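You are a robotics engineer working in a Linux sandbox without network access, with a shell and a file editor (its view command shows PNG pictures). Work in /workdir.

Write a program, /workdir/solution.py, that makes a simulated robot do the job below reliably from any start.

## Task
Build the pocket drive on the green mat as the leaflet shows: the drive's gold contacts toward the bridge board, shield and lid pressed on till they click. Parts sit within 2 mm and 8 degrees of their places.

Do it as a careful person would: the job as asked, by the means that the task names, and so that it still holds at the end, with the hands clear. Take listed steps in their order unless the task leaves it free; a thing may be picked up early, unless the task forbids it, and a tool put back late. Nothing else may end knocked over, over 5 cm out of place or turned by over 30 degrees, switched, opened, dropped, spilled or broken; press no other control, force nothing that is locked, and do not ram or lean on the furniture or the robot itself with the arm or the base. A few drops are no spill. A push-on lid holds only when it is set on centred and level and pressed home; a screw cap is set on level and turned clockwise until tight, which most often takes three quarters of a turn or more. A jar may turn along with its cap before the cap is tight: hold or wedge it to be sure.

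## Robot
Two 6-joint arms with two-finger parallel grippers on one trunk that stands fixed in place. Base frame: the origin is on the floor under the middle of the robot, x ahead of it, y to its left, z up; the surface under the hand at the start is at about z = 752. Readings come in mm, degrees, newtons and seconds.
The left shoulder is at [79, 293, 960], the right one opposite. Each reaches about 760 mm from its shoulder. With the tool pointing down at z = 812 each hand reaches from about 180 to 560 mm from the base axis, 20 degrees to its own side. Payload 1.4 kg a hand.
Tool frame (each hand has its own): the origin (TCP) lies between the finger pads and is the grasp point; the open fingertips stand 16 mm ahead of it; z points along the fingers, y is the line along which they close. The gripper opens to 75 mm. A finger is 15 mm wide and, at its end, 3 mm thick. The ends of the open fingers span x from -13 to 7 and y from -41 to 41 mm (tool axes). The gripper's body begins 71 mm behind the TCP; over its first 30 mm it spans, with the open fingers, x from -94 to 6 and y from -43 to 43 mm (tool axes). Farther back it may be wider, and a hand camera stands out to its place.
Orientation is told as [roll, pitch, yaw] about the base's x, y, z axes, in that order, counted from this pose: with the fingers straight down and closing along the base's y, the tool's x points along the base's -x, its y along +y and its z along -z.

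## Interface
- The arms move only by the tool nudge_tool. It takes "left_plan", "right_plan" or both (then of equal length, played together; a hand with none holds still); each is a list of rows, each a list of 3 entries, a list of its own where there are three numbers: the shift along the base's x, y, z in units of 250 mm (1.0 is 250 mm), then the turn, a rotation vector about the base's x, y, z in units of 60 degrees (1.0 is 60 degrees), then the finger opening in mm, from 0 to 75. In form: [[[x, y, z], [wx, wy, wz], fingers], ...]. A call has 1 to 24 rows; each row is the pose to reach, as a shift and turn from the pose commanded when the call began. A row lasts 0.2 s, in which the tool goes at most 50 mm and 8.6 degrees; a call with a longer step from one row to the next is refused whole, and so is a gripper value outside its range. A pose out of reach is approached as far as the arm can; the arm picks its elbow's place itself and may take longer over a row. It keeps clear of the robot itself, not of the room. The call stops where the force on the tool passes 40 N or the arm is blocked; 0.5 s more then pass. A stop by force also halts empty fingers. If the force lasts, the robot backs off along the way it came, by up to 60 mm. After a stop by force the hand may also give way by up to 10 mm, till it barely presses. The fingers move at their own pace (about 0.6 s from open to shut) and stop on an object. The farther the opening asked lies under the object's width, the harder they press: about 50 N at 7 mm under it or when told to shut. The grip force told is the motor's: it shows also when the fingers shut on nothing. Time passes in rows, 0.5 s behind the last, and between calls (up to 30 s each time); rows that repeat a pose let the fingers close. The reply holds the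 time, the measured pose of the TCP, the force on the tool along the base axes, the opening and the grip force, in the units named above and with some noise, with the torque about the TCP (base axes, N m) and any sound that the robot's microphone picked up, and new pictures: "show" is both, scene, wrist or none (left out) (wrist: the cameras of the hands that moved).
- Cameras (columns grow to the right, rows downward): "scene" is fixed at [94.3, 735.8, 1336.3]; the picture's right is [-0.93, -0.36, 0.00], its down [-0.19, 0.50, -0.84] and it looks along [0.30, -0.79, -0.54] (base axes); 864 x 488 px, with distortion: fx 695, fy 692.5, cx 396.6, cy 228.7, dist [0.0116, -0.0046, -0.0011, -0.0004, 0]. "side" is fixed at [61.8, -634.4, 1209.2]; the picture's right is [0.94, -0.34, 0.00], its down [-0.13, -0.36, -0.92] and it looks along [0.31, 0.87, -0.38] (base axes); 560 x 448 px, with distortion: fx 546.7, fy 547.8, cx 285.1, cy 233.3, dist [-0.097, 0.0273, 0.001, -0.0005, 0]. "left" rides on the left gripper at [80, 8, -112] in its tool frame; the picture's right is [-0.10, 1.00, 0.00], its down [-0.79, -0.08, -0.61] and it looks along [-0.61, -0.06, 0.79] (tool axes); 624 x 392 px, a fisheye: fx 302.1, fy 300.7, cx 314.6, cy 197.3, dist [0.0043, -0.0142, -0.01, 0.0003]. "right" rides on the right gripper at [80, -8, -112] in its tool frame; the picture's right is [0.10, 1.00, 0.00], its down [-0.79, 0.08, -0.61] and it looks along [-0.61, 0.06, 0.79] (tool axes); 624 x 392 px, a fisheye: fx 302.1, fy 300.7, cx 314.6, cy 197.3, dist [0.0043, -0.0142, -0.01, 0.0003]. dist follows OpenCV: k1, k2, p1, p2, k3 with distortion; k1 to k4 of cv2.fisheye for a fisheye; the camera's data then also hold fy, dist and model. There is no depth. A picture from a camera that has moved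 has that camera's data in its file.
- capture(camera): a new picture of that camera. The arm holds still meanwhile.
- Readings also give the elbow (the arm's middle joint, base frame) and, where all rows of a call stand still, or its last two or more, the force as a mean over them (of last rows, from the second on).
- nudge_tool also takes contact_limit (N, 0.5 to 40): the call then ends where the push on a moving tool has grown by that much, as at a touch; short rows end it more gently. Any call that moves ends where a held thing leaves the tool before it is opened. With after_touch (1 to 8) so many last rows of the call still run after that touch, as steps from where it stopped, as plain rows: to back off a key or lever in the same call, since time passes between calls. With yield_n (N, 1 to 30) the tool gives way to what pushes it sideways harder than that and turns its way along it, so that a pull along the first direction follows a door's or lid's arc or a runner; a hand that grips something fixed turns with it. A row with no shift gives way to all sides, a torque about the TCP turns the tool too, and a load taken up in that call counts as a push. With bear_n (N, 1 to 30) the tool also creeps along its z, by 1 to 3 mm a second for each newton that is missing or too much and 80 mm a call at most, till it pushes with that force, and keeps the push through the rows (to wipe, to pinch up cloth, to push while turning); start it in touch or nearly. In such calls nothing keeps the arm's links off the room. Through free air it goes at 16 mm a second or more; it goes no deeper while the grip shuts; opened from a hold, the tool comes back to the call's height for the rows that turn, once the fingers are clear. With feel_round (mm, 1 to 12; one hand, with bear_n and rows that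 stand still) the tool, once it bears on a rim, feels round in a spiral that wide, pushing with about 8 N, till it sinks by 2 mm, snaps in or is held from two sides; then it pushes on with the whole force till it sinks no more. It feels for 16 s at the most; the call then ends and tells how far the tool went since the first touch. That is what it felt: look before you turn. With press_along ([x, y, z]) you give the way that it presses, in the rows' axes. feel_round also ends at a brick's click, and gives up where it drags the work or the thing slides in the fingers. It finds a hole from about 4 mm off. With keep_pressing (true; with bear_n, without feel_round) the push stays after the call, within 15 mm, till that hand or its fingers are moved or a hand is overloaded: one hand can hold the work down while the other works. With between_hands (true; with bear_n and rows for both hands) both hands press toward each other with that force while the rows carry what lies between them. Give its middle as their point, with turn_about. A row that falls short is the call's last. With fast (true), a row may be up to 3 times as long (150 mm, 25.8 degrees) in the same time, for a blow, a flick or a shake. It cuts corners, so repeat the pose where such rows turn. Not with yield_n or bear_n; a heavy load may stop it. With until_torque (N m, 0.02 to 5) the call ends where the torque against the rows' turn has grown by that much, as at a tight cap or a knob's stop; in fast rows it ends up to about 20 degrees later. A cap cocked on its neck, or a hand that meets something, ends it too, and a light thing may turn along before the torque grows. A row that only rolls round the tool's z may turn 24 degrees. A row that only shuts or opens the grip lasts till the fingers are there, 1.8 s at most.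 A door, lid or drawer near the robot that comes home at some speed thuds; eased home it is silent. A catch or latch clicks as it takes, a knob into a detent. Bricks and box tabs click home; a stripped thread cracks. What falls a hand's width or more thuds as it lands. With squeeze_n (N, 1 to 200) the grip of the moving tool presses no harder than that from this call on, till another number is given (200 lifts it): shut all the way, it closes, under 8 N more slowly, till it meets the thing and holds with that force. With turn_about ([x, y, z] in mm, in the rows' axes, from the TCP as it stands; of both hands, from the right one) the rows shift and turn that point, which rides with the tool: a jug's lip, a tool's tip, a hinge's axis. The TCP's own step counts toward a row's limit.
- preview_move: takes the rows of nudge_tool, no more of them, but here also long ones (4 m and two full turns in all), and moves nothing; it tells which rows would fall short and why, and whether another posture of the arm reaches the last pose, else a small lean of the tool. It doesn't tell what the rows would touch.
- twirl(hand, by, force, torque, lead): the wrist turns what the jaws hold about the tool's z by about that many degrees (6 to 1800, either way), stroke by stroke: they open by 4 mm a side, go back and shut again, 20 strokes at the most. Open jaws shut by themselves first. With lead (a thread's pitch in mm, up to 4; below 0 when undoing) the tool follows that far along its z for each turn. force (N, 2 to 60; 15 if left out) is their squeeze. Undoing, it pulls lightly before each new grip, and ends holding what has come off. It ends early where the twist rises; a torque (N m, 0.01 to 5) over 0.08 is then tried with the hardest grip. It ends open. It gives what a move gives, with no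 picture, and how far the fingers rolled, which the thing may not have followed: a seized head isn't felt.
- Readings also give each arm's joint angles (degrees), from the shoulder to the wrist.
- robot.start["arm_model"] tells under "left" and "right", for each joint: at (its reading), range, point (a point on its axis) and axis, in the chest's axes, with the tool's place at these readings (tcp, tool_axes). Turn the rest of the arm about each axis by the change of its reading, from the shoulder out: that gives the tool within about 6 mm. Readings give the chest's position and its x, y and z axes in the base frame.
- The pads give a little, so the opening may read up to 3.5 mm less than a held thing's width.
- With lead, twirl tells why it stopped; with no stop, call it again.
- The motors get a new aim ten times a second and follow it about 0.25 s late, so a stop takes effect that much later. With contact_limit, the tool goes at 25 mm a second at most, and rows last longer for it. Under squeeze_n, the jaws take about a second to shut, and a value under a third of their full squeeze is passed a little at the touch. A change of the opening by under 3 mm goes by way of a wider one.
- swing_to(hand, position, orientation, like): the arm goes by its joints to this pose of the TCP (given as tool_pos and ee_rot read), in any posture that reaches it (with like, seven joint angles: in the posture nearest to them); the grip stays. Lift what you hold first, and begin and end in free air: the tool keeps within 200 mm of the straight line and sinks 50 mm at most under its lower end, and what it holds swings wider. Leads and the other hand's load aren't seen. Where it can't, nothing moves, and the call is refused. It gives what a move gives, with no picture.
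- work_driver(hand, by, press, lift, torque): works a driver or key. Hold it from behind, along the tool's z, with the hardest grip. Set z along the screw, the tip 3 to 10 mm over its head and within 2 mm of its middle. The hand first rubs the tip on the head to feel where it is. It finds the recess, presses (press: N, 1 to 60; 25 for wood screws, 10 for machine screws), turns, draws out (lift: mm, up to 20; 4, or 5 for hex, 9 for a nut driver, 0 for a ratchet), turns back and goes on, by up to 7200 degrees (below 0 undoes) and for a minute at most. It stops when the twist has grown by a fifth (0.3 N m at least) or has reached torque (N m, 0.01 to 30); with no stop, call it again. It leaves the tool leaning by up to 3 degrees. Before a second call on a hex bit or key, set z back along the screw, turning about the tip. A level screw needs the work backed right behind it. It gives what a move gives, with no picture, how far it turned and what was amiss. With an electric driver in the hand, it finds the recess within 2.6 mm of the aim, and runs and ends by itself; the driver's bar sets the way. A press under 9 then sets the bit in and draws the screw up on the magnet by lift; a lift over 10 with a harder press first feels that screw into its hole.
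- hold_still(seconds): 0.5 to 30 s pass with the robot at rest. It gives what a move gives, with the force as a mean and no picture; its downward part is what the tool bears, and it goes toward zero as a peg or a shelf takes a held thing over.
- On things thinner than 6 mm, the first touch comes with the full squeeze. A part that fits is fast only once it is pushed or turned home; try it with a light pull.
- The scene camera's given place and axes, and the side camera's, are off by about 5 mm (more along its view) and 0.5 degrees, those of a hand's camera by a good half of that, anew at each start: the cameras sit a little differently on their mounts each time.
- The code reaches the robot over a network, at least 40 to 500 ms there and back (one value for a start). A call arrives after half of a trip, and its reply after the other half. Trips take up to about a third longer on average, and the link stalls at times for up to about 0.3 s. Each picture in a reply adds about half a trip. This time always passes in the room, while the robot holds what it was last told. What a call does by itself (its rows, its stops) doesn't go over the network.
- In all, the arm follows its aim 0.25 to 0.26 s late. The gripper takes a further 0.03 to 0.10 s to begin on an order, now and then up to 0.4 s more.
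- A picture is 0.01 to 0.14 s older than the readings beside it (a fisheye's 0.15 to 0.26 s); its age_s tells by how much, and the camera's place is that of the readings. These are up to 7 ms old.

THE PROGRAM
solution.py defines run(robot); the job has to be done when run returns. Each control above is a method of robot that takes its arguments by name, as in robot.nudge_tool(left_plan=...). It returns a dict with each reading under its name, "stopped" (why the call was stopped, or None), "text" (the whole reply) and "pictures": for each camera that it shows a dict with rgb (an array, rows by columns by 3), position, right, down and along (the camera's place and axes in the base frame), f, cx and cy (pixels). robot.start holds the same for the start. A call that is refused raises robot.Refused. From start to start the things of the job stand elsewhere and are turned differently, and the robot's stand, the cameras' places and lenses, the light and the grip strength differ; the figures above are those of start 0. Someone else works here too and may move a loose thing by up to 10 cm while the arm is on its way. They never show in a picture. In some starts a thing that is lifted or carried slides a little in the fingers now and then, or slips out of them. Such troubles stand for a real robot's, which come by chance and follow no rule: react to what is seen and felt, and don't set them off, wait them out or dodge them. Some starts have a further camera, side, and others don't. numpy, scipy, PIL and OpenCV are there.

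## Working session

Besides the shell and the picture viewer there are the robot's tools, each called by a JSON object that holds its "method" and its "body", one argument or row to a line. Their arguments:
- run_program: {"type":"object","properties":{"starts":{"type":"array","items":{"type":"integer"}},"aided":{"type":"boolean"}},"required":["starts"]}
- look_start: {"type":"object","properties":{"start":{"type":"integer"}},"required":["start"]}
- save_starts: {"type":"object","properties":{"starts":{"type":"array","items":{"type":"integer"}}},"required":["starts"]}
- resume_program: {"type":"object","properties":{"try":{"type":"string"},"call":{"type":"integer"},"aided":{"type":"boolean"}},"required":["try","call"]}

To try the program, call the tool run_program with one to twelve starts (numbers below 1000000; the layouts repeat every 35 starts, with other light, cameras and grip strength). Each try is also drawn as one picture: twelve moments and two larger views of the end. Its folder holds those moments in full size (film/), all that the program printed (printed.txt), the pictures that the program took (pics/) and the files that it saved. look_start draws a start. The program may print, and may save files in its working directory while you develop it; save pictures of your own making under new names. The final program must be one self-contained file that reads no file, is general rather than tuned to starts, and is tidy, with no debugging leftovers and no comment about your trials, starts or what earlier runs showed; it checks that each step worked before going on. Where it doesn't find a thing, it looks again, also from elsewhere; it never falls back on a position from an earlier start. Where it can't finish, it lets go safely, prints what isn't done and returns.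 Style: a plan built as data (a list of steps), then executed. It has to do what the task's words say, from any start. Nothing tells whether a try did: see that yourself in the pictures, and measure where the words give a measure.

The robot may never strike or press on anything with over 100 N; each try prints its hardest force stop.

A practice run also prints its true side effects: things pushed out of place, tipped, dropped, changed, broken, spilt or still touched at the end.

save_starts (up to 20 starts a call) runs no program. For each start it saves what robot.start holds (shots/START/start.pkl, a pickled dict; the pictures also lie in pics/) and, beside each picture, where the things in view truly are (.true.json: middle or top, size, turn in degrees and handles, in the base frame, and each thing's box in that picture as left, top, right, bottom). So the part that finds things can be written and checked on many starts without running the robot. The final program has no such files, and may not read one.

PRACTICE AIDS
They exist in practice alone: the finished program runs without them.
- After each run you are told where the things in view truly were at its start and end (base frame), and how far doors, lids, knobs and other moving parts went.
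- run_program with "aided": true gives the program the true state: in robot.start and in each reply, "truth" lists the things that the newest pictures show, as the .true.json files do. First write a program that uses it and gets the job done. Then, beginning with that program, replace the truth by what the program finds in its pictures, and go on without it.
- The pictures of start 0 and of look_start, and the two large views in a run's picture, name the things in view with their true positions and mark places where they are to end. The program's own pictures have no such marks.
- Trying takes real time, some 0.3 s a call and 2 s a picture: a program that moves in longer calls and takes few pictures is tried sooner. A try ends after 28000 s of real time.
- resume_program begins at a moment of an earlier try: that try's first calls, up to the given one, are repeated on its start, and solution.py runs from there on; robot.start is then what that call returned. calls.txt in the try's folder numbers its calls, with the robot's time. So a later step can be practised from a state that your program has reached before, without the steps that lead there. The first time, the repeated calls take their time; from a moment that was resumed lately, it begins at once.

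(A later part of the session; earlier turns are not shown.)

```bash
cd /workdir && cat src/d_arm.py
```

```text
# ---------------------------------------------------------------- one arm

SHOULDER, UPPER_ARM, FOREARM, CRANK, WRIST_LINK = 20.0, 264.0, 252.24, 13.76, 74.0
WRIST = np.array([44.0, 0.0, 182.3])
TOOL = pose((0, 0, 16), np.diag([-1.0, 1.0, -1.0]))
LIMITS = np.array([[-100, 100], [-25, 118], [36, 170], [-88, 88], [30, 150], [-118, 118]], float)
LEAST_ELBOW, STRETCHED = 32.0, 45.0
# Points of the hand, and the least x at which they keep clear of the beam that carries the arms.
BEAM_GUARD = np.array([[44, 0, 230, 252], [-80, 0, 128, 136], [94, 0, 100, 200]], float)
CARRY_HEIGHT, ARC_HUMP = TABLE + 44.0, 30.0
WIND_UP = 5.0
EMPTY, PAD_GIVE = 0.35, 0.8

# What the readings may hide: joint zeros, sag that goes with posture, play, camera mount, and the arm's own mount.
ZERO, SAG, PLAY, MOUNT, BASE = (slice(i, i + 6) for i in range(0, 30, 6))
ERROR_SIGMAS = np.array([[0.8, 1.1, 1.0, 3.0, 2.5, 2.5], [0.4, 0.4, 0.4, 0.5, 0.4, 0.15], [0.13, 0.1, 0.07, 0.12, 0.14, 0.1],
                         [3.0, 3.0, 3.0, 0.4, 0.4, 0.4], [2.5, 3.0, 3.5, 0.6, 0.7, 0.01]]).ravel()
WRIST_SAG = 0.9
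MID_JOINTS = np.array([30.0, 35.0, 100.0, 45.0, 90.0, 0.0])
# The posture in which the readings tell the fingertips' place best.
HOME_JOINTS = np.array([3.0, 30.0, 100.0, 50.0, 90.0, 3.0])


class Trouble(Exception):
    """A step did not go as it should. Its weight tells how much of the patience it uses up."""
    weight = 1


class OutOfReach(Trouble):
    pass


class NotFound(Trouble):
    weight = 6


def turn_about(axis, degrees):
    """Rotation matrices about one axis, for any number of angles."""
    angle, (i, j) = np.radians(degrees), ((1, 2), (2, 0), (0, 1))[axis]
    turn = np.zeros((*np.shape(angle), 3, 3))
    turn[..., axis, axis] = 1
    turn[..., i, i] = turn[..., j, j] = np.cos(angle)
    turn[..., j, i], turn[..., i, j] = np.sin(angle), -np.sin(angle)
    return turn


def between(start, end, share):
    """A pose on the straight way from one pose to another."""
    turn = Rotation.from_matrix(end[:3, :3] @ start[:3, :3].T).as_rotvec(degrees=True)
    return pose(start[:3, 3] + share * (end[:3, 3] - start[:3, 3]), rot(share * turn) @ start[:3, :3])


def apart(a, b):
    """Distance and angle between two poses."""
    return norm(a[:3, 3] - b[:3, 3]), norm(to_six(inv(a) @ b)[3:])


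def off_beam(hands):
    return (hands[..., 0, :3] @ BEAM_GUARD[:, :3].T + hands[..., 0, 3:] - BEAM_GUARD[:, 3]).min(-1)


class Arm:
    """An arm, its camera and its gripper. `read` and `aim` are hand poses as the motors have them; `hand` is true."""

    def __init__(self, robot, name):
        self.robot, self.name, self.side = robot, name, 1 if name == "left" else -1
        self.base = np.array(robot.start["chest position"]).round() + (60, 300 * self.side, 0)
        self.home = pose(self.forward(HOME_JOINTS)[:3, 3])
        self.errors = np.zeros(len(ERROR_SIGMAS))
        self.errors[BASE] = (0, 0, 0, 0.25 * self.side, -0.6, 0)
        self.note(robot.start)
        self.aim, self.lag, self.lessons, self.opening = self.read, np.zeros(6), 0, 75.0
        self.mount = inv(self.read) @ View(robot.start["pictures"][name]).told
        self.tips = inv(self.mount)
        self.held, self.held_width, self.dropped_at, self.snapped, self.shortfalls = None, 0.0, None, False, []

    def note(self, reply):
        turn = Rotation.from_euler("xyz", reply[f"{self.name}_ee_rot"], degrees=True).as_matrix()
        self.read = pose(reply[f"{self.name}_tool_pos"], turn) @ flat(0, 0, -16)
        self.joints = self.inverse(self.read)
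        self.width, self.force = reply[f"{self.name}_gripper_width"], np.array(reply[f"{self.name}_force"])
        self.reply = reply

    def forward(self, joints):
        """Hand poses for any number of sets of joint angles."""
        q = np.moveaxis(joints, -1, 0)
        swing, pitch = turn_about(2, -self.side * q[0]), q[1] + q[2] + q[3]
        angles, links = np.radians(np.stack([q[1], q[1] + q[2] - CRANK, pitch], -1)), (UPPER_ARM, FOREARM, WRIST_LINK)
        hands = np.zeros((*np.shape(pitch), 4, 4))
        turn = hands[..., :3, :3] = (swing @ turn_about(1, pitch - 180) @ turn_about(0, self.side * (q[4] - 90))
                                     @ turn_about(2, self.side * q[5]))
        out, up = (SHOULDER + np.sin(angles) @ links)[..., None], (np.cos(angles) @ links)[..., None]
        hands[..., :3, 3], hands[..., 3, 3] = self.base + swing[..., 0] * out + swing[..., 2] * up - turn @ WRIST, 1
        return hands

    def inverse(self, hands):
        """Joint angles for any number of hand poses. Out of reach, the elbow's angle comes out too small."""
        turn = hands[..., :3, :3]
        x, y, z = np.moveaxis(hands[..., :3, 3] + turn @ WRIST - self.base, -1, 0)
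        swing = np.arctan2(y, x)
        c, s = np.cos(swing)[..., None], np.sin(swing)[..., None]
        out, sideways = c * turn[..., 0, :] + s * turn[..., 1, :], c * turn[..., 1, :] - s * turn[..., 0, :]
        pitch = np.arctan2(out[..., 2], turn[..., 2, 2]) + np.pi
        reach, z = np.hypot(x, y) - SHOULDER - WRIST_LINK * np.sin(pitch), z - WRIST_LINK * np.cos(pitch)
        bend = np.arccos(np.clip((reach ** 2 + z ** 2 - UPPER_ARM ** 2 - FOREARM ** 2) / (2 * UPPER_ARM * FOREARM), -1, 1))
        lift = np.arctan2(reach, z) - np.arctan2(FOREARM * np.sin(bend), UPPER_ARM + FOREARM * np.cos(bend))
        elbow = bend + math.radians(CRANK)
        return np.degrees(np.stack([-self.side * swing, lift, elbow, pitch - lift - elbow,
                                    np.pi / 2 - self.side * np.arcsin(np.clip(sideways[..., 2], -1, 1)),
                                    self.side * np.arctan2(sideways[..., 0], sideways[..., 1])], -1))

    @staticmethod
    def _slack(joints, errors):
        load = (joints - MID_JOINTS) / 60
        load[..., 3] = np.sin(np.radians(joints[..., 1:4].sum(-1)))
        return errors[ZERO] + errors[PLAY] + load * (errors[SAG] + (0, 0, 0, WRIST_SAG, 0, 0))

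    def error_covariance(self):
        mix = np.eye(len(ERROR_SIGMAS))
        mix[BASE, ZERO][:3] = (self.home - self.forward(HOME_JOINTS + np.eye(6)))[:, :3, 3].T
        return mix @ np.diag(ERROR_SIGMAS ** 2) @ mix.T

    def _footing(self, errors):
        return self.home @ from_six(errors[BASE]) @ inv(self.home)

    def camera_at(self, joints, errors):
        frame = self._footing(errors) @ self.forward(joints + self._slack(joints, errors))
        return frame @ self.mount @ from_six(errors[MOUNT])

    @property
    def camera(self):
        return self.camera_at(self.joints, self.errors)

    @property
    def hand(self):
        return self.camera @ self.tips

    def joints_for(self, hands):
        to_tips = self.mount @ from_six(self.errors[MOUNT]) @ self.tips
        true = self.inverse(inv(self._footing(self.errors)) @ hands @ inv(to_tips))
        return true - self._slack(true - self._slack(true, self.errors), self.errors)

    def room(self, hands):
        """How far true hand poses are from the arm's limits, in about degrees; below 0 they cannot be reached."""
        joints = self.joints_for(hands)
        return np.minimum(np.minimum(joints - LIMITS[:, 0], LIMITS[:, 1] - joints).min(-1), off_beam(self.forward(joints)))

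    def command_for(self, hand):
        """The aim at which the hand, on its way down, comes to rest in this true pose."""
        frame = self.forward(self.joints_for(hand))
        return pose(frame[:3, 3] - self.lag[:3], rot(-self.lag[3:]) @ frame[:3, :3])

    def miss(self):
        return np.r_[self.read[:3, 3] - self.aim[:3, 3], to_six(self.read @ inv(self.aim))[3:]]

    def line(self, start, end, rows=1, stride=40.0):
        distance, angle = apart(start, end)
        rows = max(rows, int(distance / stride) + 1, int(angle / 7) + 1)
        return [between(start, end, (i + 1) / rows) for i in range(rows)]

    def arc(self, start, end):
        """A way that swings round the shoulder and turns each wrist joint evenly, so that none meets its limit.

        It is higher in the middle, as the hand sags while the joints turn fast.
        """
        ends = self.inverse(np.array([start, end]))
        wrists = [carry(T, WRIST) - self.base for T in (start, end)]
        count = 12 + int(np.abs(ends[1] - ends[0]).max() + apart(start, end)[0] / 6)
        way, least = [], [min(10.0, off_beam(T)) for T in (start, end)]
        for share in np.linspace(0, 1, count):
            frame = self.forward(ends[0] + share * (ends[1] - ends[0]))
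            wrist = carry(frame, WRIST) - self.base
            wrist[:2] *= np.interp(share, (0, 1), [norm(w[:2]) for w in wrists]) / norm(wrist[:2])
            frame[:2, 3] = (self.base + wrist - frame[:3, :3] @ WRIST)[:2]
            hump = min(ARC_HUMP, 0.8 * min(share, 1 - share) * apart(start, end)[0])
            frame[2, 3] = max(np.interp(share, (0, 1), (start[2, 3], end[2, 3])), min(start[2, 3], end[2, 3]) + hump)
            frame[0, 3] += max(0.0, np.interp(share, (0, 1), least) - off_beam(frame))
            while frame[2, 3] > min(start[2, 3], end[2, 3]) + 3 and (
                    self.inverse(frame)[3] > LIMITS[3, 1] - 3 or self.inverse(frame)[2] < min(STRETCHED, *ends[:, 2]) - 1):
                frame[2, 3] -= 3
            way.append(frame)
        kept = [start]
        for this, following in zip(way[1:], way[2:]):
            distance, angle = apart(kept[-1], following)
            if distance > 42 or angle > 8 or np.ptp(self.inverse(np.array([kept[-1], following]))[:, 2]) > 8:
                kept.append(this)
        return kept[1:] + [end]

    def drawn_in(self, aim):
        """The aim, as much nearer to the shoulder as it takes not to stretch the arm, which would upset its force sense."""
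        inward = self.base[:2] - carry(aim, WRIST)[:2]
        for _ in range(60):
            if self.inverse(moved(aim, self.lag[:3]))[2] >= LEAST_ELBOW:
                break
            aim = moved(aim, (*inward / norm(inward), 0))
        return aim

    def rows(self, aims, openings):
        start = self.aim @ TOOL
        return [[((tool[:3, 3] - start[:3, 3]) / 250).tolist(), (to_six(tool @ inv(start))[3:] / 60).tolist(), float(gap)]
                for tool, gap in zip((aim @ TOOL for aim in aims), openings)]

    def play(self, aims, opening=None, look=False, **options):
        """Sends the hand through these aims, with one opening for all or one each. Tells whether all were played."""
        openings = list(np.broadcast_to(self.opening if opening is None else opening, len(aims)))
        still = look * (3 if self.inverse(aims[-1])[2] < STRETCHED else 1)
        aims, openings = list(map(self.drawn_in, aims + aims[-1:] * still)), openings + openings[-1:] * still
        while aims:
            count = len(aims) if len(aims) <= 24 else min(24, len(aims) - 4)
            show = {"show": "wrist"} if look and count == len(aims) else {}
            before = self.hand[:3, 3]
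            reply = self.robot.nudge_tool(**{f"{self.name}_plan": self.rows(aims[:count], openings[:count])},
                                          **show, **options)
            self.note(reply)
            for sound in re.findall(r"\b(snap|click|pop)", " ".join(re.findall(r"heard.*", reply["text"]))):
                self.snapped = sound != "pop"
            if "left the tool" in (reply["stopped"] or ""):
                back = before - self.hand[:3, 3]
                self.dropped_at = self.hand[:3, 3] + back * min(0.5, 50 / (norm(back) + 1))
            trace_call(self, aims[count - 1], reply)
            self.aim, self.opening = aims[count - 1], openings[count - 1]
            if reply["stopped"] or "out of reach" in reply["text"]:
                self.aim, self.lag, self.lessons = self.read, np.zeros(6), 0
                return False
            aims, openings = aims[count:], openings[count:]
        return True

    def must_play(self, aims, opening=None, look=False, **options):
        if not self.play(aims, opening, look, **options):
            if self.reply["stopped"]:
                raise Trouble(f"the {self.name} arm stopped: {self.reply['stopped']}")
            self.shortfalls.append(aims[-1])
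            raise OutOfReach(f"the {self.name} arm fell short of its aim")
        if self.held is not None and self.opening == 0 and (self.width < EMPTY or abs(self.width - self.held_width) > 1.2):
            raise Trouble(f"the {self.held.kind.name} slipped in the fingers")

    def learn_lag(self, touching=False):
        """Learns from the last way down how far from its aim the hand comes to rest."""
        if touching and self.pressing() > 5.0:
            return
        self.lessons = 1 if not touching and norm((self.miss() - self.lag)[:3]) > 6 else self.lessons + 1
        gain = np.maximum(1 / self.lessons, (0.35, 0.35, 0.25, 0.5, 0.5, 0.5))
        self.lag += gain * (self.miss() - self.lag) * (np.array([1, 1, 0, 0, 0, 1]) if touching else 1)

    def way_down(self, above, goal):
        """A small swing aside, which takes up the play in the joints always the same way, and then briskly down."""
        out = above[:2, 3] - self.base[:2]
        aside = moved(above, np.array([-out[1], out[0], 0]) * self.side * WIND_UP / norm(out))
        return [aside] * 2 + [above] * 2 + self.line(above, goal, stride=11)

    def way_up(self, height):
        start = moved(self.aim, (0, 0, max(0.0, height - self.aim[2, 3])))
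        return start, self.line(self.aim, start, rows=2, stride=25) if start[2, 3] > self.aim[2, 3] + 0.5 else []

    def travel(self, hand, opening=None, clearance=0.0):
        """Goes to a true hand pose and takes a picture. If the arm falls short on the way, it sets out once more."""
        try:
            self._go_over(hand, opening, clearance)
        except OutOfReach:
            self.shortfalls.pop()
            self._go_over(hand, opening, clearance)

    def _go_over(self, hand, opening, clearance):
        goal = self.command_for(hand)
        start, rise = self.way_up(CARRY_HEIGHT + clearance + self.read[2, 3] - self.hand[2, 3])
        hops = [max(8.0, CARRY_HEIGHT + share * clearance - hand[2, 3]) for share in (1, 0.7, 0.4, 0)]
        hop = next((hop for hop in hops if self.room(moved(hand, (0, 0, hop))) > 1), hops[-1])
        down = self.way_down(moved(goal, (0, 0, hop)), goal)
        way = self.arc(start, down[0]) + down[1:]
        self.must_play(rise + way, [self.opening] * len(rise) + [self.opening if opening is None else opening] * len(way), True)
        self.lessons = min(self.lessons, 1)
        self.learn_lag()

    def drop_to(self, hand, hop, look=True):
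        """Comes down to a true hand pose nearby, from `hop` above it."""
        goal = self.command_for(hand)
        start, rise = self.way_up(goal[2, 3] + hop)
        down = self.way_down(moved(goal, (0, 0, hop)), goal)
        over = self.line(start, moved(down[0], (0, 0, start[2, 3] - down[0][2, 3])), stride=25)
        self.must_play(rise + over + self.line(over[-1], down[0], stride=25) + down[2:], look=look)

    def touch(self, hand, hop, depth):
        """Comes down onto something at a true hand pose, and on till the hand is felt to press by so many mm."""
        self.drop_to(moved(hand, (0, 0, -depth - 1.0)), hop + depth + 1.0, look=False)
        for _ in range(3):
            if self.pressing() < depth:
                self.shift(2.0)

    def settle(self, hand, hop, tolerance=0.9):
        """Comes down to a true hand pose in free air, and again until the readings show it within the tolerance."""
        for attempt in range(5):
            self.drop_to(hand, hop, look=False)
            if self.pressing() > 3.5:
                raise Trouble(f"the {self.name} hand met something on its way down")
            self.learn_lag()
            off = np.abs(self.hand[:3, 3] - hand[:3, 3]).max()
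            if off < tolerance * (1 + attempt / 4):
                return
        if off > 3.0:
            raise Trouble(f"the {self.name} hand does not come to rest where it should")

    def rise(self, height, opening=None, look=False):
        self.must_play(self.line(self.aim, moved(self.aim, (0, 0, height)), rows=2, stride=20), opening, look)

    def shift(self, down, look=False):
        self.must_play(self.line(self.aim, moved(self.aim, (0, 0, -down)), stride=6), look=look)

    def pressing(self):
        """How many mm the aim lies deeper than the hand would need in free air."""
        return self.miss()[2] - self.lag[2]

    def set_fingers(self, opening, **options):
        self.must_play([self.aim], opening, **options)

    def ease_open(self, opening):
        """Stops pressing before the fingers open, so that the hand does not sink when they do."""
        eased = moved(self.aim, (0, 0, np.clip(self.pressing() + 0.5, 0.0, 25.0)))
        self.play([eased] * 4, [self.opening] * 3 + [opening])
```

```bash
cd /workdir && cat src/e_world.py
```

```text
# ---------------------------------------------------------------- what is known of the table

def from_state(numbers):
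    """The pose of a part from its x, y, z, lean about x and y, and yaw."""
    return pose(numbers[:3], rot((*numbers[3:5], 0)) @ turn_about(2, numbers[5]))


def to_state(T):
    return np.r_[T[:3, 3], to_six(T @ flat(0, 0, 0, -yaw_of(T)))[3:5], yaw_of(T)]


def block_boxes(block):
    """(pose of the foot, half size and height) of the box round a block; a ring gives four."""
    low, high = block.outline.min(0), block.outline.max(0)
    corners = [(low, high)]
    if block.hole is not None:
        (x0, y0), (x1, y1) = block.hole.min(0), block.hole.max(0)
        corners = [(low, (x0, high[1])), (low, (high[0], y0)), ((x1, low[1]), high), ((low[0], y1), high)]
    return [(flat(*np.add(a, b) / 2, 0), (*np.subtract(b, a) / 2, block.z1)) for a, b in corners]


def hits(points, boxes, margin):
    """For each set of points, whether one lies in or under one of the boxes."""
    touched = np.zeros(points.shape[:-2], bool)
    for T, half in boxes:
        local = carry(inv(T), points)
        touched |= ((np.abs(local[..., :2]) < np.add(half[:2], margin)).all(-1) & (local[..., 2] < half[2] + margin)).any(-1)
    return touched


class Thing:
    """A part. It lies loose (`place` tells where), is held (`in_hand`), or is fitted (`seat`, in the case's frame).

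    It is `upset` from when it falls, goes missing or is found askew until it is seen to stand upright on its own.
    """

    def __init__(self, world, kind, score):
        self.world, self.kind, self.score = world, kind, score
        self.slot = slice(len(world.state), len(world.state) + 6)
        self.own_shape, self.riders, self.failed_holds = kind.shape, [], []
        self.holder = self.gripped = self.in_hand = self.seat = self.move = None
        self.measured = self.upset = self.checked = self.pressed = self.clicked = False

    @property
    def shape(self):
        return self.own_shape if self.kind is self.kind.sort else self.kind.shape

    @property
    def place(self):
        if self.seat is not None:
            return self.world.case.place @ self.seat
        if self.holder is not None:
            return self.holder.hand @ self.in_hand
        return from_state(self.world.state[self.slot])

    @property
    def middle(self):
        return carry(self.place, (0, 0, self.kind.half[2] / 2))

    def covers(self, point, margin):
        return (np.abs(carry(inv(self.place), point)[:2]) < np.add(self.kind.half[:2], margin)).all()


@dataclass
class Sight:
    """A picture of a hand's camera, with the fingers masked."""
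    view: View
    arm: Arm
    joints: np.ndarray
    gain: np.ndarray

    @property
    def camera(self):
        return self.arm.camera_at(self.joints, self.arm.errors)


def tinted(fit, gain):
    """Whether the coloured faces of a fitted shape have their colours."""
    votes = {}
    for name, (colour, area) in fit.colours.items():
        tint = TINTS.get(name.split()[0])
        if tint and name.endswith("top") and colour.max() < 235:
            votes.setdefault(tint, []).append((colour_maps(np.maximum(colour, 0), gain)[tint], area))
    return all(sum((share - 0.3) * area for share, area in faces) >= -2 for faces in votes.values())


def believable(fit, kind, gain, least_seen=0.45, clutter=0.0):
    return (fit is not None and fit.misfit < kind.misfit + clutter and fit.seen > least_seen
            and (kind is CASE or tinted(fit, gain)))


def board_end(view, shape, T):
    """The case's pose the right way round, judged by what is inside it; None if that does not show."""
    view, fittings = view.masked(~INSIDE.cover(view, T)), Shape(shape.blocks[2:])
    poses = [T, T @ flat(0, 0, 0, 180)]
    fits = [refine(view, fittings, T, spread(0.7, 0.7, 0.7, 0.3, 0.3, 0.5), reach=2, steps=3) for T in poses]
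    misfits = [1.0 if fit is None else min(fit.misfit, 1.0) for fit in fits]
    trace("board end", misfits)
    return poses[np.argmin(misfits)] if min(misfits) < max(misfits) - 0.15 else None


def hollowness(sight, place):
    """How deep a dark band runs within the top of a shield that lies flat; upside down, its inner wall shows so."""
    grid = np.mgrid[-7.5:7.6:0.5, -7.5:7.6:0.5].transpose(1, 2, 0)
    points = carry(inv(sight.camera) @ place, np.dstack([grid, np.full(grid.shape[:2], SHIELD.half[2])]))
    top = cv2.remap(sight.view.rgb[..., 0], sight.view.project(points).astype(np.float32), None, cv2.INTER_LINEAR) + 1.0
    filled = cv2.morphologyEx(np.pad(top, 8), cv2.MORPH_CLOSE, np.ones((15, 15), np.uint8))[8:-8, 8:-8]
    return np.percentile((1 - top / filled)[4:-4, 4:-4], 85)


def identify(view, kind, shape, guess, prior, yaws):
    """The best fit of a shape at a spot, of all the ways in which it may be turned."""
    guesses = [guess @ flat(0, 0, 0, yaw) for yaw in yaws] + [guess @ ROUND_STRIPE] * (kind is LID)
    fits = [refine(view, shape, T, prior, reach=16 if kind.big else 4, fine=False, steps=8 if kind.big else 3)
            for T in guesses]
    rough = sorted(((f, T) for f, T in zip(fits, guesses) if f is not None), key=lambda pair: pair[0].misfit)
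    fits = [f for f in (refine_twice(view, shape, T, prior, 2, f.T) for f, T in rough[:4]) if f is not None]
    fit = min(fits, key=lambda f: -f.explained if kind is LID else f.misfit, default=None)
    if kind is CASE and fit is not None:
        T = board_end(view, shape, fit.T)
        return None if T is None else refine(view, shape, T, prior)
    return fit


def fit_noise(fit, kind):
    """Covariance of a fitted pose, with the errors that sharpness and shading cause."""
    along = np.r_[inv(fit.T)[:3, 3], 0, 0, 0] * (0.0025 if kind.big else 0.03)
    return (2 * inv(fit.info + spread(30, 30, 30, 20, 20, 20)) + np.outer(along, along)
            + np.diag(np.square([0.1, 0.1, 0.1, 0.25, 0.25, 0.05])))


class Guess:
    """How a part may lie, pieced together from pictures taken from several sides. A `level` one keeps height and lean."""

    def __init__(self, kind, shape, start, sigma, camera_sigma, level=False):
        self.kind, self.shape, self.start, self.misfits = kind, shape, start, []
        self.prior = spread(sigma, sigma, *([0.01] * 3 if level else [sigma, 3 * sigma, 3 * sigma]), 3 * sigma)
        self.info, self.pull = self.prior / 4, np.zeros(6)
        self.noise = np.diag([camera_sigma ** 2] * 3 + [0.0] * 3)

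    @property
    def offset(self):
        return np.linalg.solve(self.info, self.pull)

    @property
    def place(self):
        return self.start @ from_six(self.offset)

    def add(self, view, gain, eye, clutter):
        """Takes in a picture. `eye` is the pose, as the camera has it, of the frame in which the part is placed."""
        fitter = refine_twice if self.kind.big else refine
        fit = fitter(view, self.shape, eye @ self.place, self.prior, 8 if self.prior[0, 0] < 0.2 else 4)
        good = believable(fit, self.kind, gain, 0.4, clutter)
        self.misfits.append(fit.misfit if good else 1.0)
        trace("   view", self.kind.name, self.kind.up, fit and to_six(inv(eye @ self.start) @ fit.T), fit and fit.misfit, good)
        if good:
            weight = inv(fit_noise(fit, self.kind) + self.noise)
            self.info, self.pull = self.info + weight, self.pull + weight @ to_six(inv(eye @ self.start) @ fit.T)


class World:
    """One Kalman filter over the errors of both arms and the places of the loose parts, and a map of the free mat."""

    def __init__(self, robot):
        self.robot = robot
        self.arms = [Arm(robot, "left"), Arm(robot, "right")]
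        count = len(ERROR_SIGMAS)
        self.slots = {arm: slice(i * count, (i + 1) * count) for i, arm in enumerate(self.arms)}
        self.state = np.concatenate([arm.errors for arm in self.arms])
        self.cov = block_diag(*(arm.error_covariance() for arm in self.arms))
        self.loose, self.fitted, self.fixtures = [], [], []
        self.active, self.bounds = None, None
        self.gains, self.last_joints = {}, {arm: arm.joints for arm in self.arms}
        self.tip_fits, self.close_looks = {arm: [] for arm in self.arms}, dict.fromkeys(self.arms, 0)
        self.plot = Plot(100, 820, -460, 500, 4.0)
        self.green, self.weight = (np.zeros(self.plot.xy.shape[:2]) for _ in range(2))

    def known(self, sort=None):
        """The loose parts that were seen from close by."""
        return [t for t in self.loose if (t.measured or t.upset) and sort in (None, t.kind.sort)]

    def inside(self, sort):
        return [t for t in self.fitted if t.kind is sort]

    def missing(self, sort):
        return max(0, COUNTS[sort] - len(self.known(sort)) - len(self.inside(sort)))

    @property
    def case(self):
        return next(iter(self.known(CASE)), None)

    # -------- the filter

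    def add(self, kind, place, score):
        thing = Thing(self, kind, score)
        self.state, self.cov = np.pad(self.state, (0, 6)), np.pad(self.cov, (0, 6))
        self.put(thing, place, 30, 30)
        self.loose.append(thing)
        return thing

    def add_beside(self, drive, kind):
        """Adds a part where its rest on the tray is. It shares the doubt about the drive's place."""
        thing, slope = self.add(kind, drive.place @ ON_TRAY[kind], drive.score), np.eye(6)
        slope[:3, 5] = np.radians(np.cross((0, 0, 1), thing.place[:3, 3] - drive.place[:3, 3]))
        self.cov[thing.slot] = slope @ self.cov[drive.slot]
        self.cov[:, thing.slot] = self.cov[:, drive.slot] @ slope.T
        self.cov[thing.slot, thing.slot] += np.diag(np.square([2.0, 2.0, 0.2, 0.02, 0.02, 2.0]))
        thing.measured, thing.upset = drive.measured, drive.upset

    def put(self, thing, place, sigma, sigma_yaw, resting=True):
        """Forgets where a thing was and takes it to be about here, `resting` level at just this height or not."""
        self.state[thing.slot] = to_state(place)
        self.cov[thing.slot], self.cov[:, thing.slot] = 0, 0
        height, lean = (1.0, 3.0) if not resting else (0.1, 0.02) if place[2, 3] < TABLE + 1 else (0.3, 0.05)
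        self.cov[thing.slot, thing.slot] = np.diag(np.square([sigma, sigma, height, lean, lean, sigma_yaw]))

    def disturb(self, thing, sigma):
        self.cov[thing.slot, thing.slot] += np.diag([sigma, sigma, 0, 0, 0, sigma]) ** 2

    def _loosen(self, arm, factor):
        play = np.r_[self.slots[arm]][PLAY]
        self.cov[play, play] += np.square(factor * ERROR_SIGMAS[PLAY])

    def _share_errors(self):
        for arm, slot in self.slots.items():
            arm.errors = self.state[slot].copy()

    def _expect(self, sight, thing, state):
        """The thing's pose in the camera's frame at this state, and its slope by the state."""
        arm, slot = sight.arm, self.slots[sight.arm]

        def seen(x):
            return inv(arm.camera_at(sight.joints, x[slot])) @ from_state(x[thing.slot])

        T, slope = seen(state), np.zeros((6, len(state)))
        for i in np.r_[slot, thing.slot]:
            nudged = state.copy()
            nudged[i] += 1e-3
            slope[:, i] = to_six(inv(T) @ seen(nudged)) / 1e-3
        return T, slope

    def _update(self, sight, thing, fit, limit=40.0):
        """Takes in a fitted pose, unless it is at odds with what is known."""
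        state = self.state
        for _ in range(2):
            T, slope = self._expect(sight, thing, state)
            surprise = to_six(inv(T) @ fit.T) + slope @ (state - self.state)
            weight = inv(slope @ self.cov @ slope.T + fit_noise(fit, thing.kind))
            gain = self.cov @ slope.T @ weight
            state = self.state + gain @ surprise
        trace("update", thing.kind.name, to_six(inv(self._expect(sight, thing, self.state)[0]) @ fit.T), surprise @ weight @ surprise, fit.misfit, fit.seen)
        if surprise @ weight @ surprise > limit:
            return False
        self.state, self.cov = state, self.cov - gain @ slope @ self.cov
        self._share_errors()
        thing.measured, thing.score = True, 2.0
        self.close_looks[sight.arm] += thing.kind.big
        return True

    # -------- the mat and what stands on it

    def map_mat(self, view, camera, gain, trust):
        maps, shown = self.plot.paint(view, camera, TABLE, gain, 58 if trust > 1 else 72)
        self.weight = np.where(shown, np.minimum(self.weight, 3) + trust, self.weight)
        self.green += shown * (maps["green"] - self.green) * trust / np.maximum(self.weight, trust)
        self.bounds = None

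    def mat_bounds(self):
        """Least and greatest x and y of the green mat."""
        if self.bounds is not None:
            return self.bounds
        green = cv2.morphologyEx((self.green > 0.45).astype(np.uint8), cv2.MORPH_OPEN, np.ones((5, 5), np.uint8))
        count, labels, stats, _ = cv2.connectedComponentsWithStats(green)
        large = [i for i in range(1, count) if stats[i, cv2.CC_STAT_AREA] * self.plot.step ** 2 > 7000]
        if not large:
            raise Trouble("the green mat is not in view")
        points = self.plot.xy[np.isin(labels, large)]
        self.bounds = points.min(0), points.max(0)
        return self.bounds

    def footprint(self, place, half, margin=0.0):
        local = (self.plot.xy - place[:2, 3]) @ place[:2, :2]
        return (np.abs(local) < np.add(half[:2], margin)).all(-1)

    def free_room(self, mover):
        """For each cell of the map, how far the bare mat reaches round it once this thing is lifted."""
        free = cv2.medianBlur((self.green > 0.5).astype(np.uint8), 3) > 0
        if mover.holder is None and mover.place[2, 3] < TABLE + 5:
            free |= self.footprint(mover.place, mover.kind.half, 12)
        for place, half in self.boxes(mover):
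            free &= ~self.footprint(place, half, 2)
        return cv2.distanceTransform(np.pad(free, 1).astype(np.uint8), cv2.DIST_L2, 5)[1:-1, 1:-1] * self.plot.step

    def boxes(self, but=None, around=None):
        """Boxes round all that stands on the table. A case that reaches to the point `around` comes in detail."""
        boxes = list(self.fixtures)
        for thing in self.loose:
            if thing.measured and thing is not but and thing.holder is None:
                if thing.kind is CASE and around is not None and thing.covers(around, 25):
                    boxes += [(thing.place @ T, half) for block in thing.shape.blocks for T, half in block_boxes(block)]
                else:
                    boxes.append((thing.place, thing.kind.half))
        return boxes

    def level_at(self, point, but):
        """Height of what a part would rest on at this point."""
        return max([TABLE] + [T[2, 3] + half[2] for T, half in self.boxes(but, point)
                              if (np.abs(carry(inv(T), point)[:2]) < half[:2]).all()])

    def crowded(self, thing, point, margin):
        return hits(np.array([[(*point[:2], TABLE)]]), self.boxes(thing), margin)[0]

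    def clutter(self, thing, point):
< truncated lines 316-319 >
...dge or self.crowded(thing, point, 20.0)))

    def taken(self, point, kind):
        """Whether a known part of another kind, or the tray, lies at a spot."""
        return (kind not in ON_TRAY and self.over_tray(point)) or any(
            t.covers(point, 4) for t in self.loose if t.measured and t.kind is not kind and t.holder is None)

    def over_tray(self, point):
        return hits(np.array([[(*point[:2], TABLE)]]), self.fixtures, 0.0)[0]

    # -------- pictures

    def see(self, arm):
        """Takes in the picture of the arm's last reply."""
        view = View(arm.reply["pictures"][arm.name])
        keep = np.ones(len(self.state))
        keep[self.slots[arm]][PLAY] = math.exp(-0.4 - np.abs(arm.joints - self.last_joints[arm]).mean() / 10)
        self.last_joints[arm] = arm.joints
        self.state, self.cov = self.state * keep, self.cov * np.outer(keep, keep)
        self.cov[self.slots[arm], self.slots[arm]] += np.diag((1 - keep[self.slots[arm]] ** 2) * ERROR_SIGMAS ** 2)
        self._share_errors()
        gain = mat_gain(view.rgb)
        if gain is not None or arm not in self.gains:
            self.gains[arm] = np.ones(3, np.float32) if gain is None else gain
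        if len(self.tip_fits[arm]) < 5 and arm.held is None and arm.width > 50:
            self._find_tips(arm, view)
        fingers = Shape(finger_blocks(arm.width, body=True)).cover(view, arm.tips, 2)
        fingers[275:] = True
        sight = Sight(view.masked(fingers), arm, arm.joints, self.gains[arm])
        if self.close_looks[arm] >= 2 and arm.held is None:
            self.map_mat(sight.view, sight.camera, sight.gain, 10.0)
        return sight

    def _find_tips(self, arm, view):
        """Measures where the fingertips are in the camera's frame."""
        lower = np.zeros((view.height, view.width), bool)
        lower[232:] = True
        fit = refine(view.masked(lower), Shape(finger_blocks(arm.width)), inv(arm.mount),
                     spread(4, 4, 4, 0.2, 0.1, 0.2), reach=16)
        if fit is not None and fit.misfit < 0.5:
            self.tip_fits[arm].append(to_six(arm.mount @ fit.T))
            arm.tips = inv(arm.mount) @ from_six(np.median(self.tip_fits[arm], 0))
            trace("tips", arm.name, self.tip_fits[arm][-1], fit.misfit)

    def candidates(self, view, camera, gain, kind, level, near=None, radius=400.0, alone=True):
        """(score, pose) of what looks like this kind of part, standing at this level over the mat."""
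        low, high = self.mat_bounds()
        beyond = 14 if alone or kind is BOARD else 45
        low, high = low - beyond, high + (14, beyond)
        if near is not None:
            low, high = np.maximum(low, near - radius), np.minimum(high, near + radius)
        if (high - low).min() < 20:
            return []
        plot = Plot(low[0], high[0], low[1], high[1], 3.0 if kind.big else 2.0)
        maps, _ = plot.paint(view, camera, level + kind.face, gain, 72)
        found = [(score, flat(x, y, level, yaw))
                 for score, x, y, yaw in plot.search(maps, kind, 6 if kind is BUMPER else 3, alone)]
        if not alone:
            return [(score, T) for score, T in found if score > 0.3]
        found = [(score - max(0.0, self.overhang(kind, T) - 15) / 50, T) for score, T in found]
        return [(score, T) for score, T in found if score > 0.42 and not self.taken(T[:3, 3], kind)]

    def overhang(self, kind, place):
        """How far a part would stand out over the mat's edge."""
        (low, high), extent = self.mat_bounds(), np.abs(place[:2, :2]) @ kind.half[:2]
        return (np.maximum(low - place[:2, 3], place[:2, 3] - high) + extent).max()

    def glance(self, view, camera, gain):
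        """Notes what a far picture seems to show of the missing parts, to be checked from close by."""
        for kind in filter(self.missing, SOUGHT):
            for score, place in self.candidates(view, camera, gain, kind, ON_REST if kind in ON_TRAY else TABLE):
                same = [t for t in self.loose if t.kind is kind and apart(t.place, place)[0] < 18 + 0.4 * kind.radius]
                if not same:
                    self.add(kind, place, score)
                elif not same[0].measured:
                    same[0].score = min(1.9, max(same[0].score, score) + 0.1)

    @staticmethod
    def _without_held(sight):
        held = sight.arm.held
        return sight.view.masked(held.shape.cover(sight.view, sight.arm.tips @ held.in_hand, 3)) if held else sight.view

    def in_view(self, sight, thing):
        """The share of a thing that the picture should show."""
        local = carry(inv(sight.camera) @ thing.place, thing.kind.shape.points)
        pixels = sight.view.project(local)
        pixels = pixels[sight.view.inside(pixels, 6) & (local[:, 2] > 0)].astype(int)
        return (~self._without_held(sight).hidden[pixels[:, 1], pixels[:, 0]]).sum() / len(local)

    def measure(self, sight, thing, least_seen=0.45, insist=True):
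        """Fits a thing about where it is expected, and takes the result in; to `insist`, even if it has shifted."""
        T, slope = self._expect(sight, thing, self.state)
        doubt = 2 * slope @ self.cov @ slope.T + np.diag([1.0, 1.0, 1.0, 0.5, 0.5, 1.0])
        reach = 2 * sight.view.focal[0] * math.sqrt(np.trace(doubt[:3, :3])) / norm(T[:3, 3])
        fit = refine_twice(self._without_held(sight), thing.shape, T, inv(doubt), min(max(reach, 4), 16))
        trace_fit(sight, thing.shape, fit, T, 'measure ' + thing.kind.name)
        clutter = max(0.2 * thing.upset, 0.1 * (sight.arm.held is not None), self.clutter(thing, thing.place[:3, 3]))
        if believable(fit, thing.kind, sight.gain, least_seen, clutter):
            if self._update(sight, thing, fit):
                return True
            if insist:
                self.disturb(thing, 2.0)
                self._loosen(sight.arm, 3.0)
                return self._update(sight, thing, fit)
        trace("not measured", thing.kind.name, fit and (fit.misfit, fit.seen, tinted(fit, sight.gain)))
        return False

    def steady(self, sight, but=None):
        """Corrects the arm's errors by the large parts that show well and lie undisturbed."""
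        for thing in self.known():
            covered = any(t.upset and t.kind.big and norm(t.middle - thing.middle) < 100 for t in self.loose)
            if (thing.kind.big and thing is not but and thing.holder is None and not covered
                    and norm(thing.middle - sight.camera[:3, 3]) < 320 and self.in_view(sight, thing) > 0.7):
                self.measure(sight, thing, insist=False)

    def hunt(self, sight, thing, radius=140.0):
        """Searches a picture for a thing that is not just where it was expected; the nearest of its kind will do."""
        view, kind, before = self._without_held(sight), thing.kind, thing.place
        found = self.candidates(view, sight.camera, sight.gain, kind, before[2, 3], before[:2, 3], radius)
        twins = [t for t in self.known(kind) if t is not thing]
        lean = 0.7 if self.close_looks[sight.arm] >= 2 else 3.0
        yaws = {CASE: (0, 180), DRIVE: (0, 180), BUMPER: range(0, 360, 30), SHIELD: (0, 30, 60)}.get(kind, (0,))
        for _, guess in sorted(found, key=lambda c: apart(before, c[1])[0] - 60 * c[0]):
            if any(apart(t.place, guess)[0] < 12 for t in twins):
                continue
            fit = identify(view, kind, thing.shape, inv(sight.camera) @ guess, spread(8, 8, 3 * lean, lean, lean, 20), yaws)
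            trace("identify", kind.name, guess[:2, 3], fit and (fit.misfit, fit.seen, tinted(fit, sight.gain)))
            if not believable(fit, kind, sight.gain, clutter=self.clutter(thing, guess[:3, 3]) - 0.07 * (not thing.measured)):
                continue
            trace_fit(sight, thing.shape, fit, fit.T, 'hunt ' + thing.kind.name)
            place = sight.camera @ fit.T
            self.put(thing, flat(*place[:2, 3], guess[2, 3], yaw_of(place)), 30, 30)
            if self._update(sight, thing, fit, 40.0 if thing.measured else 24.0):
                return True
            self.put(thing, before, 30, 30)
        return False

    def spot(self, sight, thing, least_seen=0.45):
        """Measures a known thing, which may have been shifted on the mat. Tells whether it was found."""
        return self.measure(sight, thing, least_seen) or (thing.place[2, 3] < TABLE + 1 and self.hunt(sight, thing))

    def search(self, sight, thing, laxness):
        """Guesses at how an upset part lies, at the spot of a picture that looks most like it."""
        sort, view, eye, best = thing.kind.sort, sight.view, inv(sight.camera), []
        for other in self.loose + self.fitted:
            alike = [b for b in other.kind.shape.blocks if b.name.split()[0] in LOOKALIKES.get(sort, ())]
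            if alike and other.measured:
                view = view.masked(Shape(alike).cover(view, eye @ other.place, 4))
        for _, guess in self.candidates(view, sight.camera, sight.gain, sort, TABLE, alone=False)[:3]:
            ray, height = sight.camera[:3, 3] - carry(guess, (0, 0, sort.face)), TABLE
            for _ in range(2):
                height = self.level_at(guess[:3, 3] + ray * (height - TABLE) / ray[2], thing)
            guess, found = moved(guess, ray * (height - TABLE) / ray[2]), []
            level = sort in (SHIELD, BUMPER) and not self.crowded(thing, guess[:3, 3], 12.0)
            prior = spread(8, 8, *([0.01] * 3 if level else [12 if sort.big else 3, 8, 8]), 20)
            for kind in LIES[sort]:
                shape = thing.own_shape if kind is sort else kind.shape
                yaws = (0, 180) if kind.big else range(0, kind.period, 30)
                fit = identify(sight.view, kind, shape, eye @ guess, prior, yaws)
                trace("search", kind.name, kind.up, guess[:3, 3], level, fit and (fit.misfit, fit.seen, tinted(fit, sight.gain)))
                if believable(fit, kind, sight.gain, 0.5 if kind.big else 0.7, 0.25):
                    place = sight.camera @ fit.T
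                    place = flat(*place[:2, 3], TABLE, yaw_of(place)) if level else place
                    found += [(fit.misfit, Guess(kind, shape, place @ flat(0, 0, 0, yaw), 2.5, 0.6, level))
                              for yaw in range(0, 360, 90 if kind is ROOFED_BUMPER else 360)]
            found.sort(key=lambda pair: pair[0])
            if found and found[0][0] < (best[0][0] if best else sort.misfit + laxness):
                best = found
            if best and best[0][0] < 0.7 * sort.misfit:
                break
        return [guess for _, guess in best]

    def adopt(self, thing, guess):
        """Takes a guess for the truth. The thing stays upset unless it stands upright on the mat or on its rest."""
        place, kind = guess.place, guess.kind
        middle = carry(place, (0, 0, kind.half[2] / 2))
        on_tray = kind in ON_TRAY and self.over_tray(middle)
        level = ON_REST if on_tray else self.level_at(middle, thing)
        resting = tilt_of(place) < (2.0 if kind.big else 7.0) and place[2, 3] < level + 3.5
        if resting or tilt_of(place) > 25:
            place = flat(*middle[:2], level if resting else middle[2] - kind.half[2] / 2, yaw_of(place))
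        place[2, 3] = max(place[2, 3], TABLE)
        thing.kind, thing.measured = kind, True
        thing.upset = not (resting and kind is kind.sort and (on_tray or level == TABLE))
        self.put(thing, place, 2, 3, resting)

    def lose(self, thing):
        """Notes that a thing is no longer where or as it should be."""
        place = thing.place
        if thing.holder is not None:
            spot = place[:3, 3] if thing.holder.dropped_at is None else thing.holder.dropped_at
            thing.holder.held = thing.holder = None
            place = flat(*spot[:2], TABLE, yaw_of(place))
        if thing.seat is not None:
            self.fitted.remove(thing)
            self.loose.append(thing)
            thing.seat = None
            self._furnish_case()
        thing.measured, thing.upset = False, True
        self.put(thing, place, 30, 30)

    # -------- parts in the hand and in the case

    def take(self, arm, thing, in_hand):
        if thing.holder is None and thing.place[2, 3] < TABLE + 1:
            self.green[self.footprint(thing.place, thing.kind.half, 10)] = 1.0
        arm.held, arm.held_width, arm.dropped_at = thing, arm.width, None
        thing.holder, thing.in_hand, thing.gripped = arm, in_hand, in_hand

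    def release(self, arm):
        thing, place = arm.held, arm.held.place
        arm.held = thing.holder = None
        self.put(thing, flat(*place[:2, 3], TABLE, yaw_of(place)), 3, 4)

    def measure_held(self, sight):
        """Fits the part in the fingers. A small part keeps its height and lean there, which one picture cannot tell."""
        arm, thing, fit = sight.arm, sight.arm.held, None
        if thing.kind.big:
            prior, reaches = seen_from(thing.gripped, spread(2, 0.4, 0.8, 0.7, 3, 1)), (1, 4, 8)
        else:
            prior, reaches = seen_from(flat(0, 0, 0, yaw_of(thing.gripped)), spread(3, 0.3, 0.005, 0.005, 0.005, 0.7)), (4,)
        for reach in reaches:
            if reach < 8 or fit is None or fit.misfit > 0.42:
                other = refine(sight.view, thing.shape, arm.tips @ thing.gripped, prior, reach, start=arm.tips @ thing.in_hand)
                if fit is None or (other is not None and other.misfit < fit.misfit - 0.005 * reach):
                    fit = other
        trace_fit(sight, thing.shape, fit, arm.tips @ thing.gripped, 'held ' + thing.kind.name)
        return inv(arm.tips) @ fit.T if believable(fit, thing.kind, sight.gain, 0.07, 0.12) else None

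    def without_neighbours(self, sight, thing):
        """The picture without the other fitted parts, as far as they stand beside this one."""
        eye, others = inv(sight.camera), [t for t in self.fitted if t is not thing and t.kind is not SHIELD]
        hidden = np.any([t.shape.cover(sight.view, eye @ t.place, 1) for t in others] + [sight.view.hidden], 0)
        return sight.view.masked(hidden & ~thing.shape.cover(sight.view, eye @ thing.place, 2))

    def fit_in(self, thing, seat):
        if thing in self.loose:
            self.loose.remove(thing)
            self.fitted.append(thing)
        thing.seat = flat(*seat[:3, 3], yaw_of(seat))
        self._furnish_case()

    def fasten(self, thing, carrier):
        """Makes a part that has snapped onto another one a piece of it."""
        place = inv(carrier.seat) @ thing.seat
        carrier.own_shape = Shape(carrier.shape.blocks + [block.at(place) for block in thing.shape.blocks])
        carrier.riders = [(place, thing.kind.half)]
        self._furnish_case()

    def _furnish_case(self):
        parts = [t for t in self.fitted if not (t.kind is SHIELD and t.clicked)]
        self.case.own_shape = Shape(CASE.shape.blocks + [b.at(t.seat) for t in parts for b in t.shape.blocks])
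```

```bash
cd /workdir; grep -h "truth" runs/02[4-8]*/trace.txt | grep -o -E "(shield|bumper|board) [0-9-]+,[0-9-]+ y[0-9-]+ t[0-9]+ z[1-9][0-9]*" | awk '{print $1,$4,$5}' | sort | uniq -c | sort -rn | head -20; cat src/a_trace.py
```

```text
     51 shield t0 z6
     47 shield t0 z14
     31 board t0 z14


TRACE = {"clock": 0.0, "calls": 0, "fits": 0, "truth": []}


def trace(*items):
    def short(item):
        if isinstance(item, np.ndarray):
            return np.array2string(item, precision=2, suppress_small=True, max_line_width=200)
        if isinstance(item, (list, tuple)):
            return "(" + " ".join(map(short, item)) + ")"
        return f"{item:.2f}" if isinstance(item, (float, np.floating)) else str(item)
    with open("trace.txt", "a") as f:
        f.write(f"{TRACE['calls']} " + " ".join(map(short, items)) + "\n")


def trace_call(arm, aim, reply):
    TRACE["calls"] += 1
    if reply.get("truth"):
        TRACE["truth"] = reply["truth"]
    odd = [line for line in reply["text"].split("\n") if not line.startswith(("left", "right", "clock", "chest", "force stops")) or "reach" in line]
    trace("  .", arm.name[0], reply["clock"], np.r_[arm.hand[:3, 3], yaw_of(arm.hand)].round(1),
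          "miss", (arm.read[:3, 3] - aim[:3, 3]).round(1), "F", arm.force, "w", arm.width, reply[arm.name + "_grip_force"],
          "q", np.delete(reply[arm.name + "_joint angles"], 2).round().astype(int), "PIC" * bool(reply["pictures"]), reply["stopped"] or "", *odd)
    import pickle
    with open("calls.pkl", "ab") as f:
        pickle.dump(dict(call=TRACE["calls"], arm=arm.name, aim=aim, read=arm.read, hand=arm.hand, errors=arm.errors,
                         reply={k: v for k, v in reply.items() if k not in ("pictures", "text")}), f)


def trace_truth(*words):
    case = next((t for t in TRACE["truth"] if t["name"] == "lower case half"), None)
    out = []
    for t in TRACE["truth"]:
        if any(w in t["name"] for w in words) and abs(t["centre"][1]) < 330 and t["name"].split()[0] not in ("parts", "donor", "board", "burnt"):
            text = f"{t['centre'][0]:.0f},{t['centre'][1]:.0f} y{t['yaw']:.0f}"
            if case and t is not case and math.dist(t["centre"][:2], case["centre"][:2]) < 62:
                xy = carry(inv(flat(*case["centre"], case["yaw"])), t["centre"])
                text = f"in {xy[0]:.1f},{xy[1]:.1f} y{wrap(t['yaw'] - case['yaw']):.0f}"
            out.append(f"{t['name'].split()[-1]} {text} t{t['tilt']} z{t['foot_top_z'][0] - 752:.0f}")
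    if out:
        trace("    truth", " | ".join(out))


def trace_fit(sight, shape, fit, guess, tag):
    import pickle
    TRACE["fits"] += 1
    if fit is not None and not tag.startswith(("measure", "hunt")):
        trace(tag, to_six(inv(guess) @ fit.T), fit.misfit, fit.seen)
    with open("fits.pkl", "ab") as f:
        pickle.dump(dict(call=TRACE["calls"], tag=tag, arm=sight.arm.name, blocks=[tuple(vars(b).values()) for b in shape.blocks], guess=guess,
                         T=None if fit is None else fit.T, misfit=fit and fit.misfit, tips=sight.arm.tips, width=sight.arm.width,
                         gain=sight.gain, camera=sight.camera, in_hand=sight.arm.held and sight.arm.held.in_hand,
                         held=sight.arm.held and sight.arm.held.kind.name), f)
```

```bash
cd /workdir && python dev/show.py 2>/dev/null; cd dev && python show.py 028_start85 55p 58p && echo ok
```

```text
ok
```

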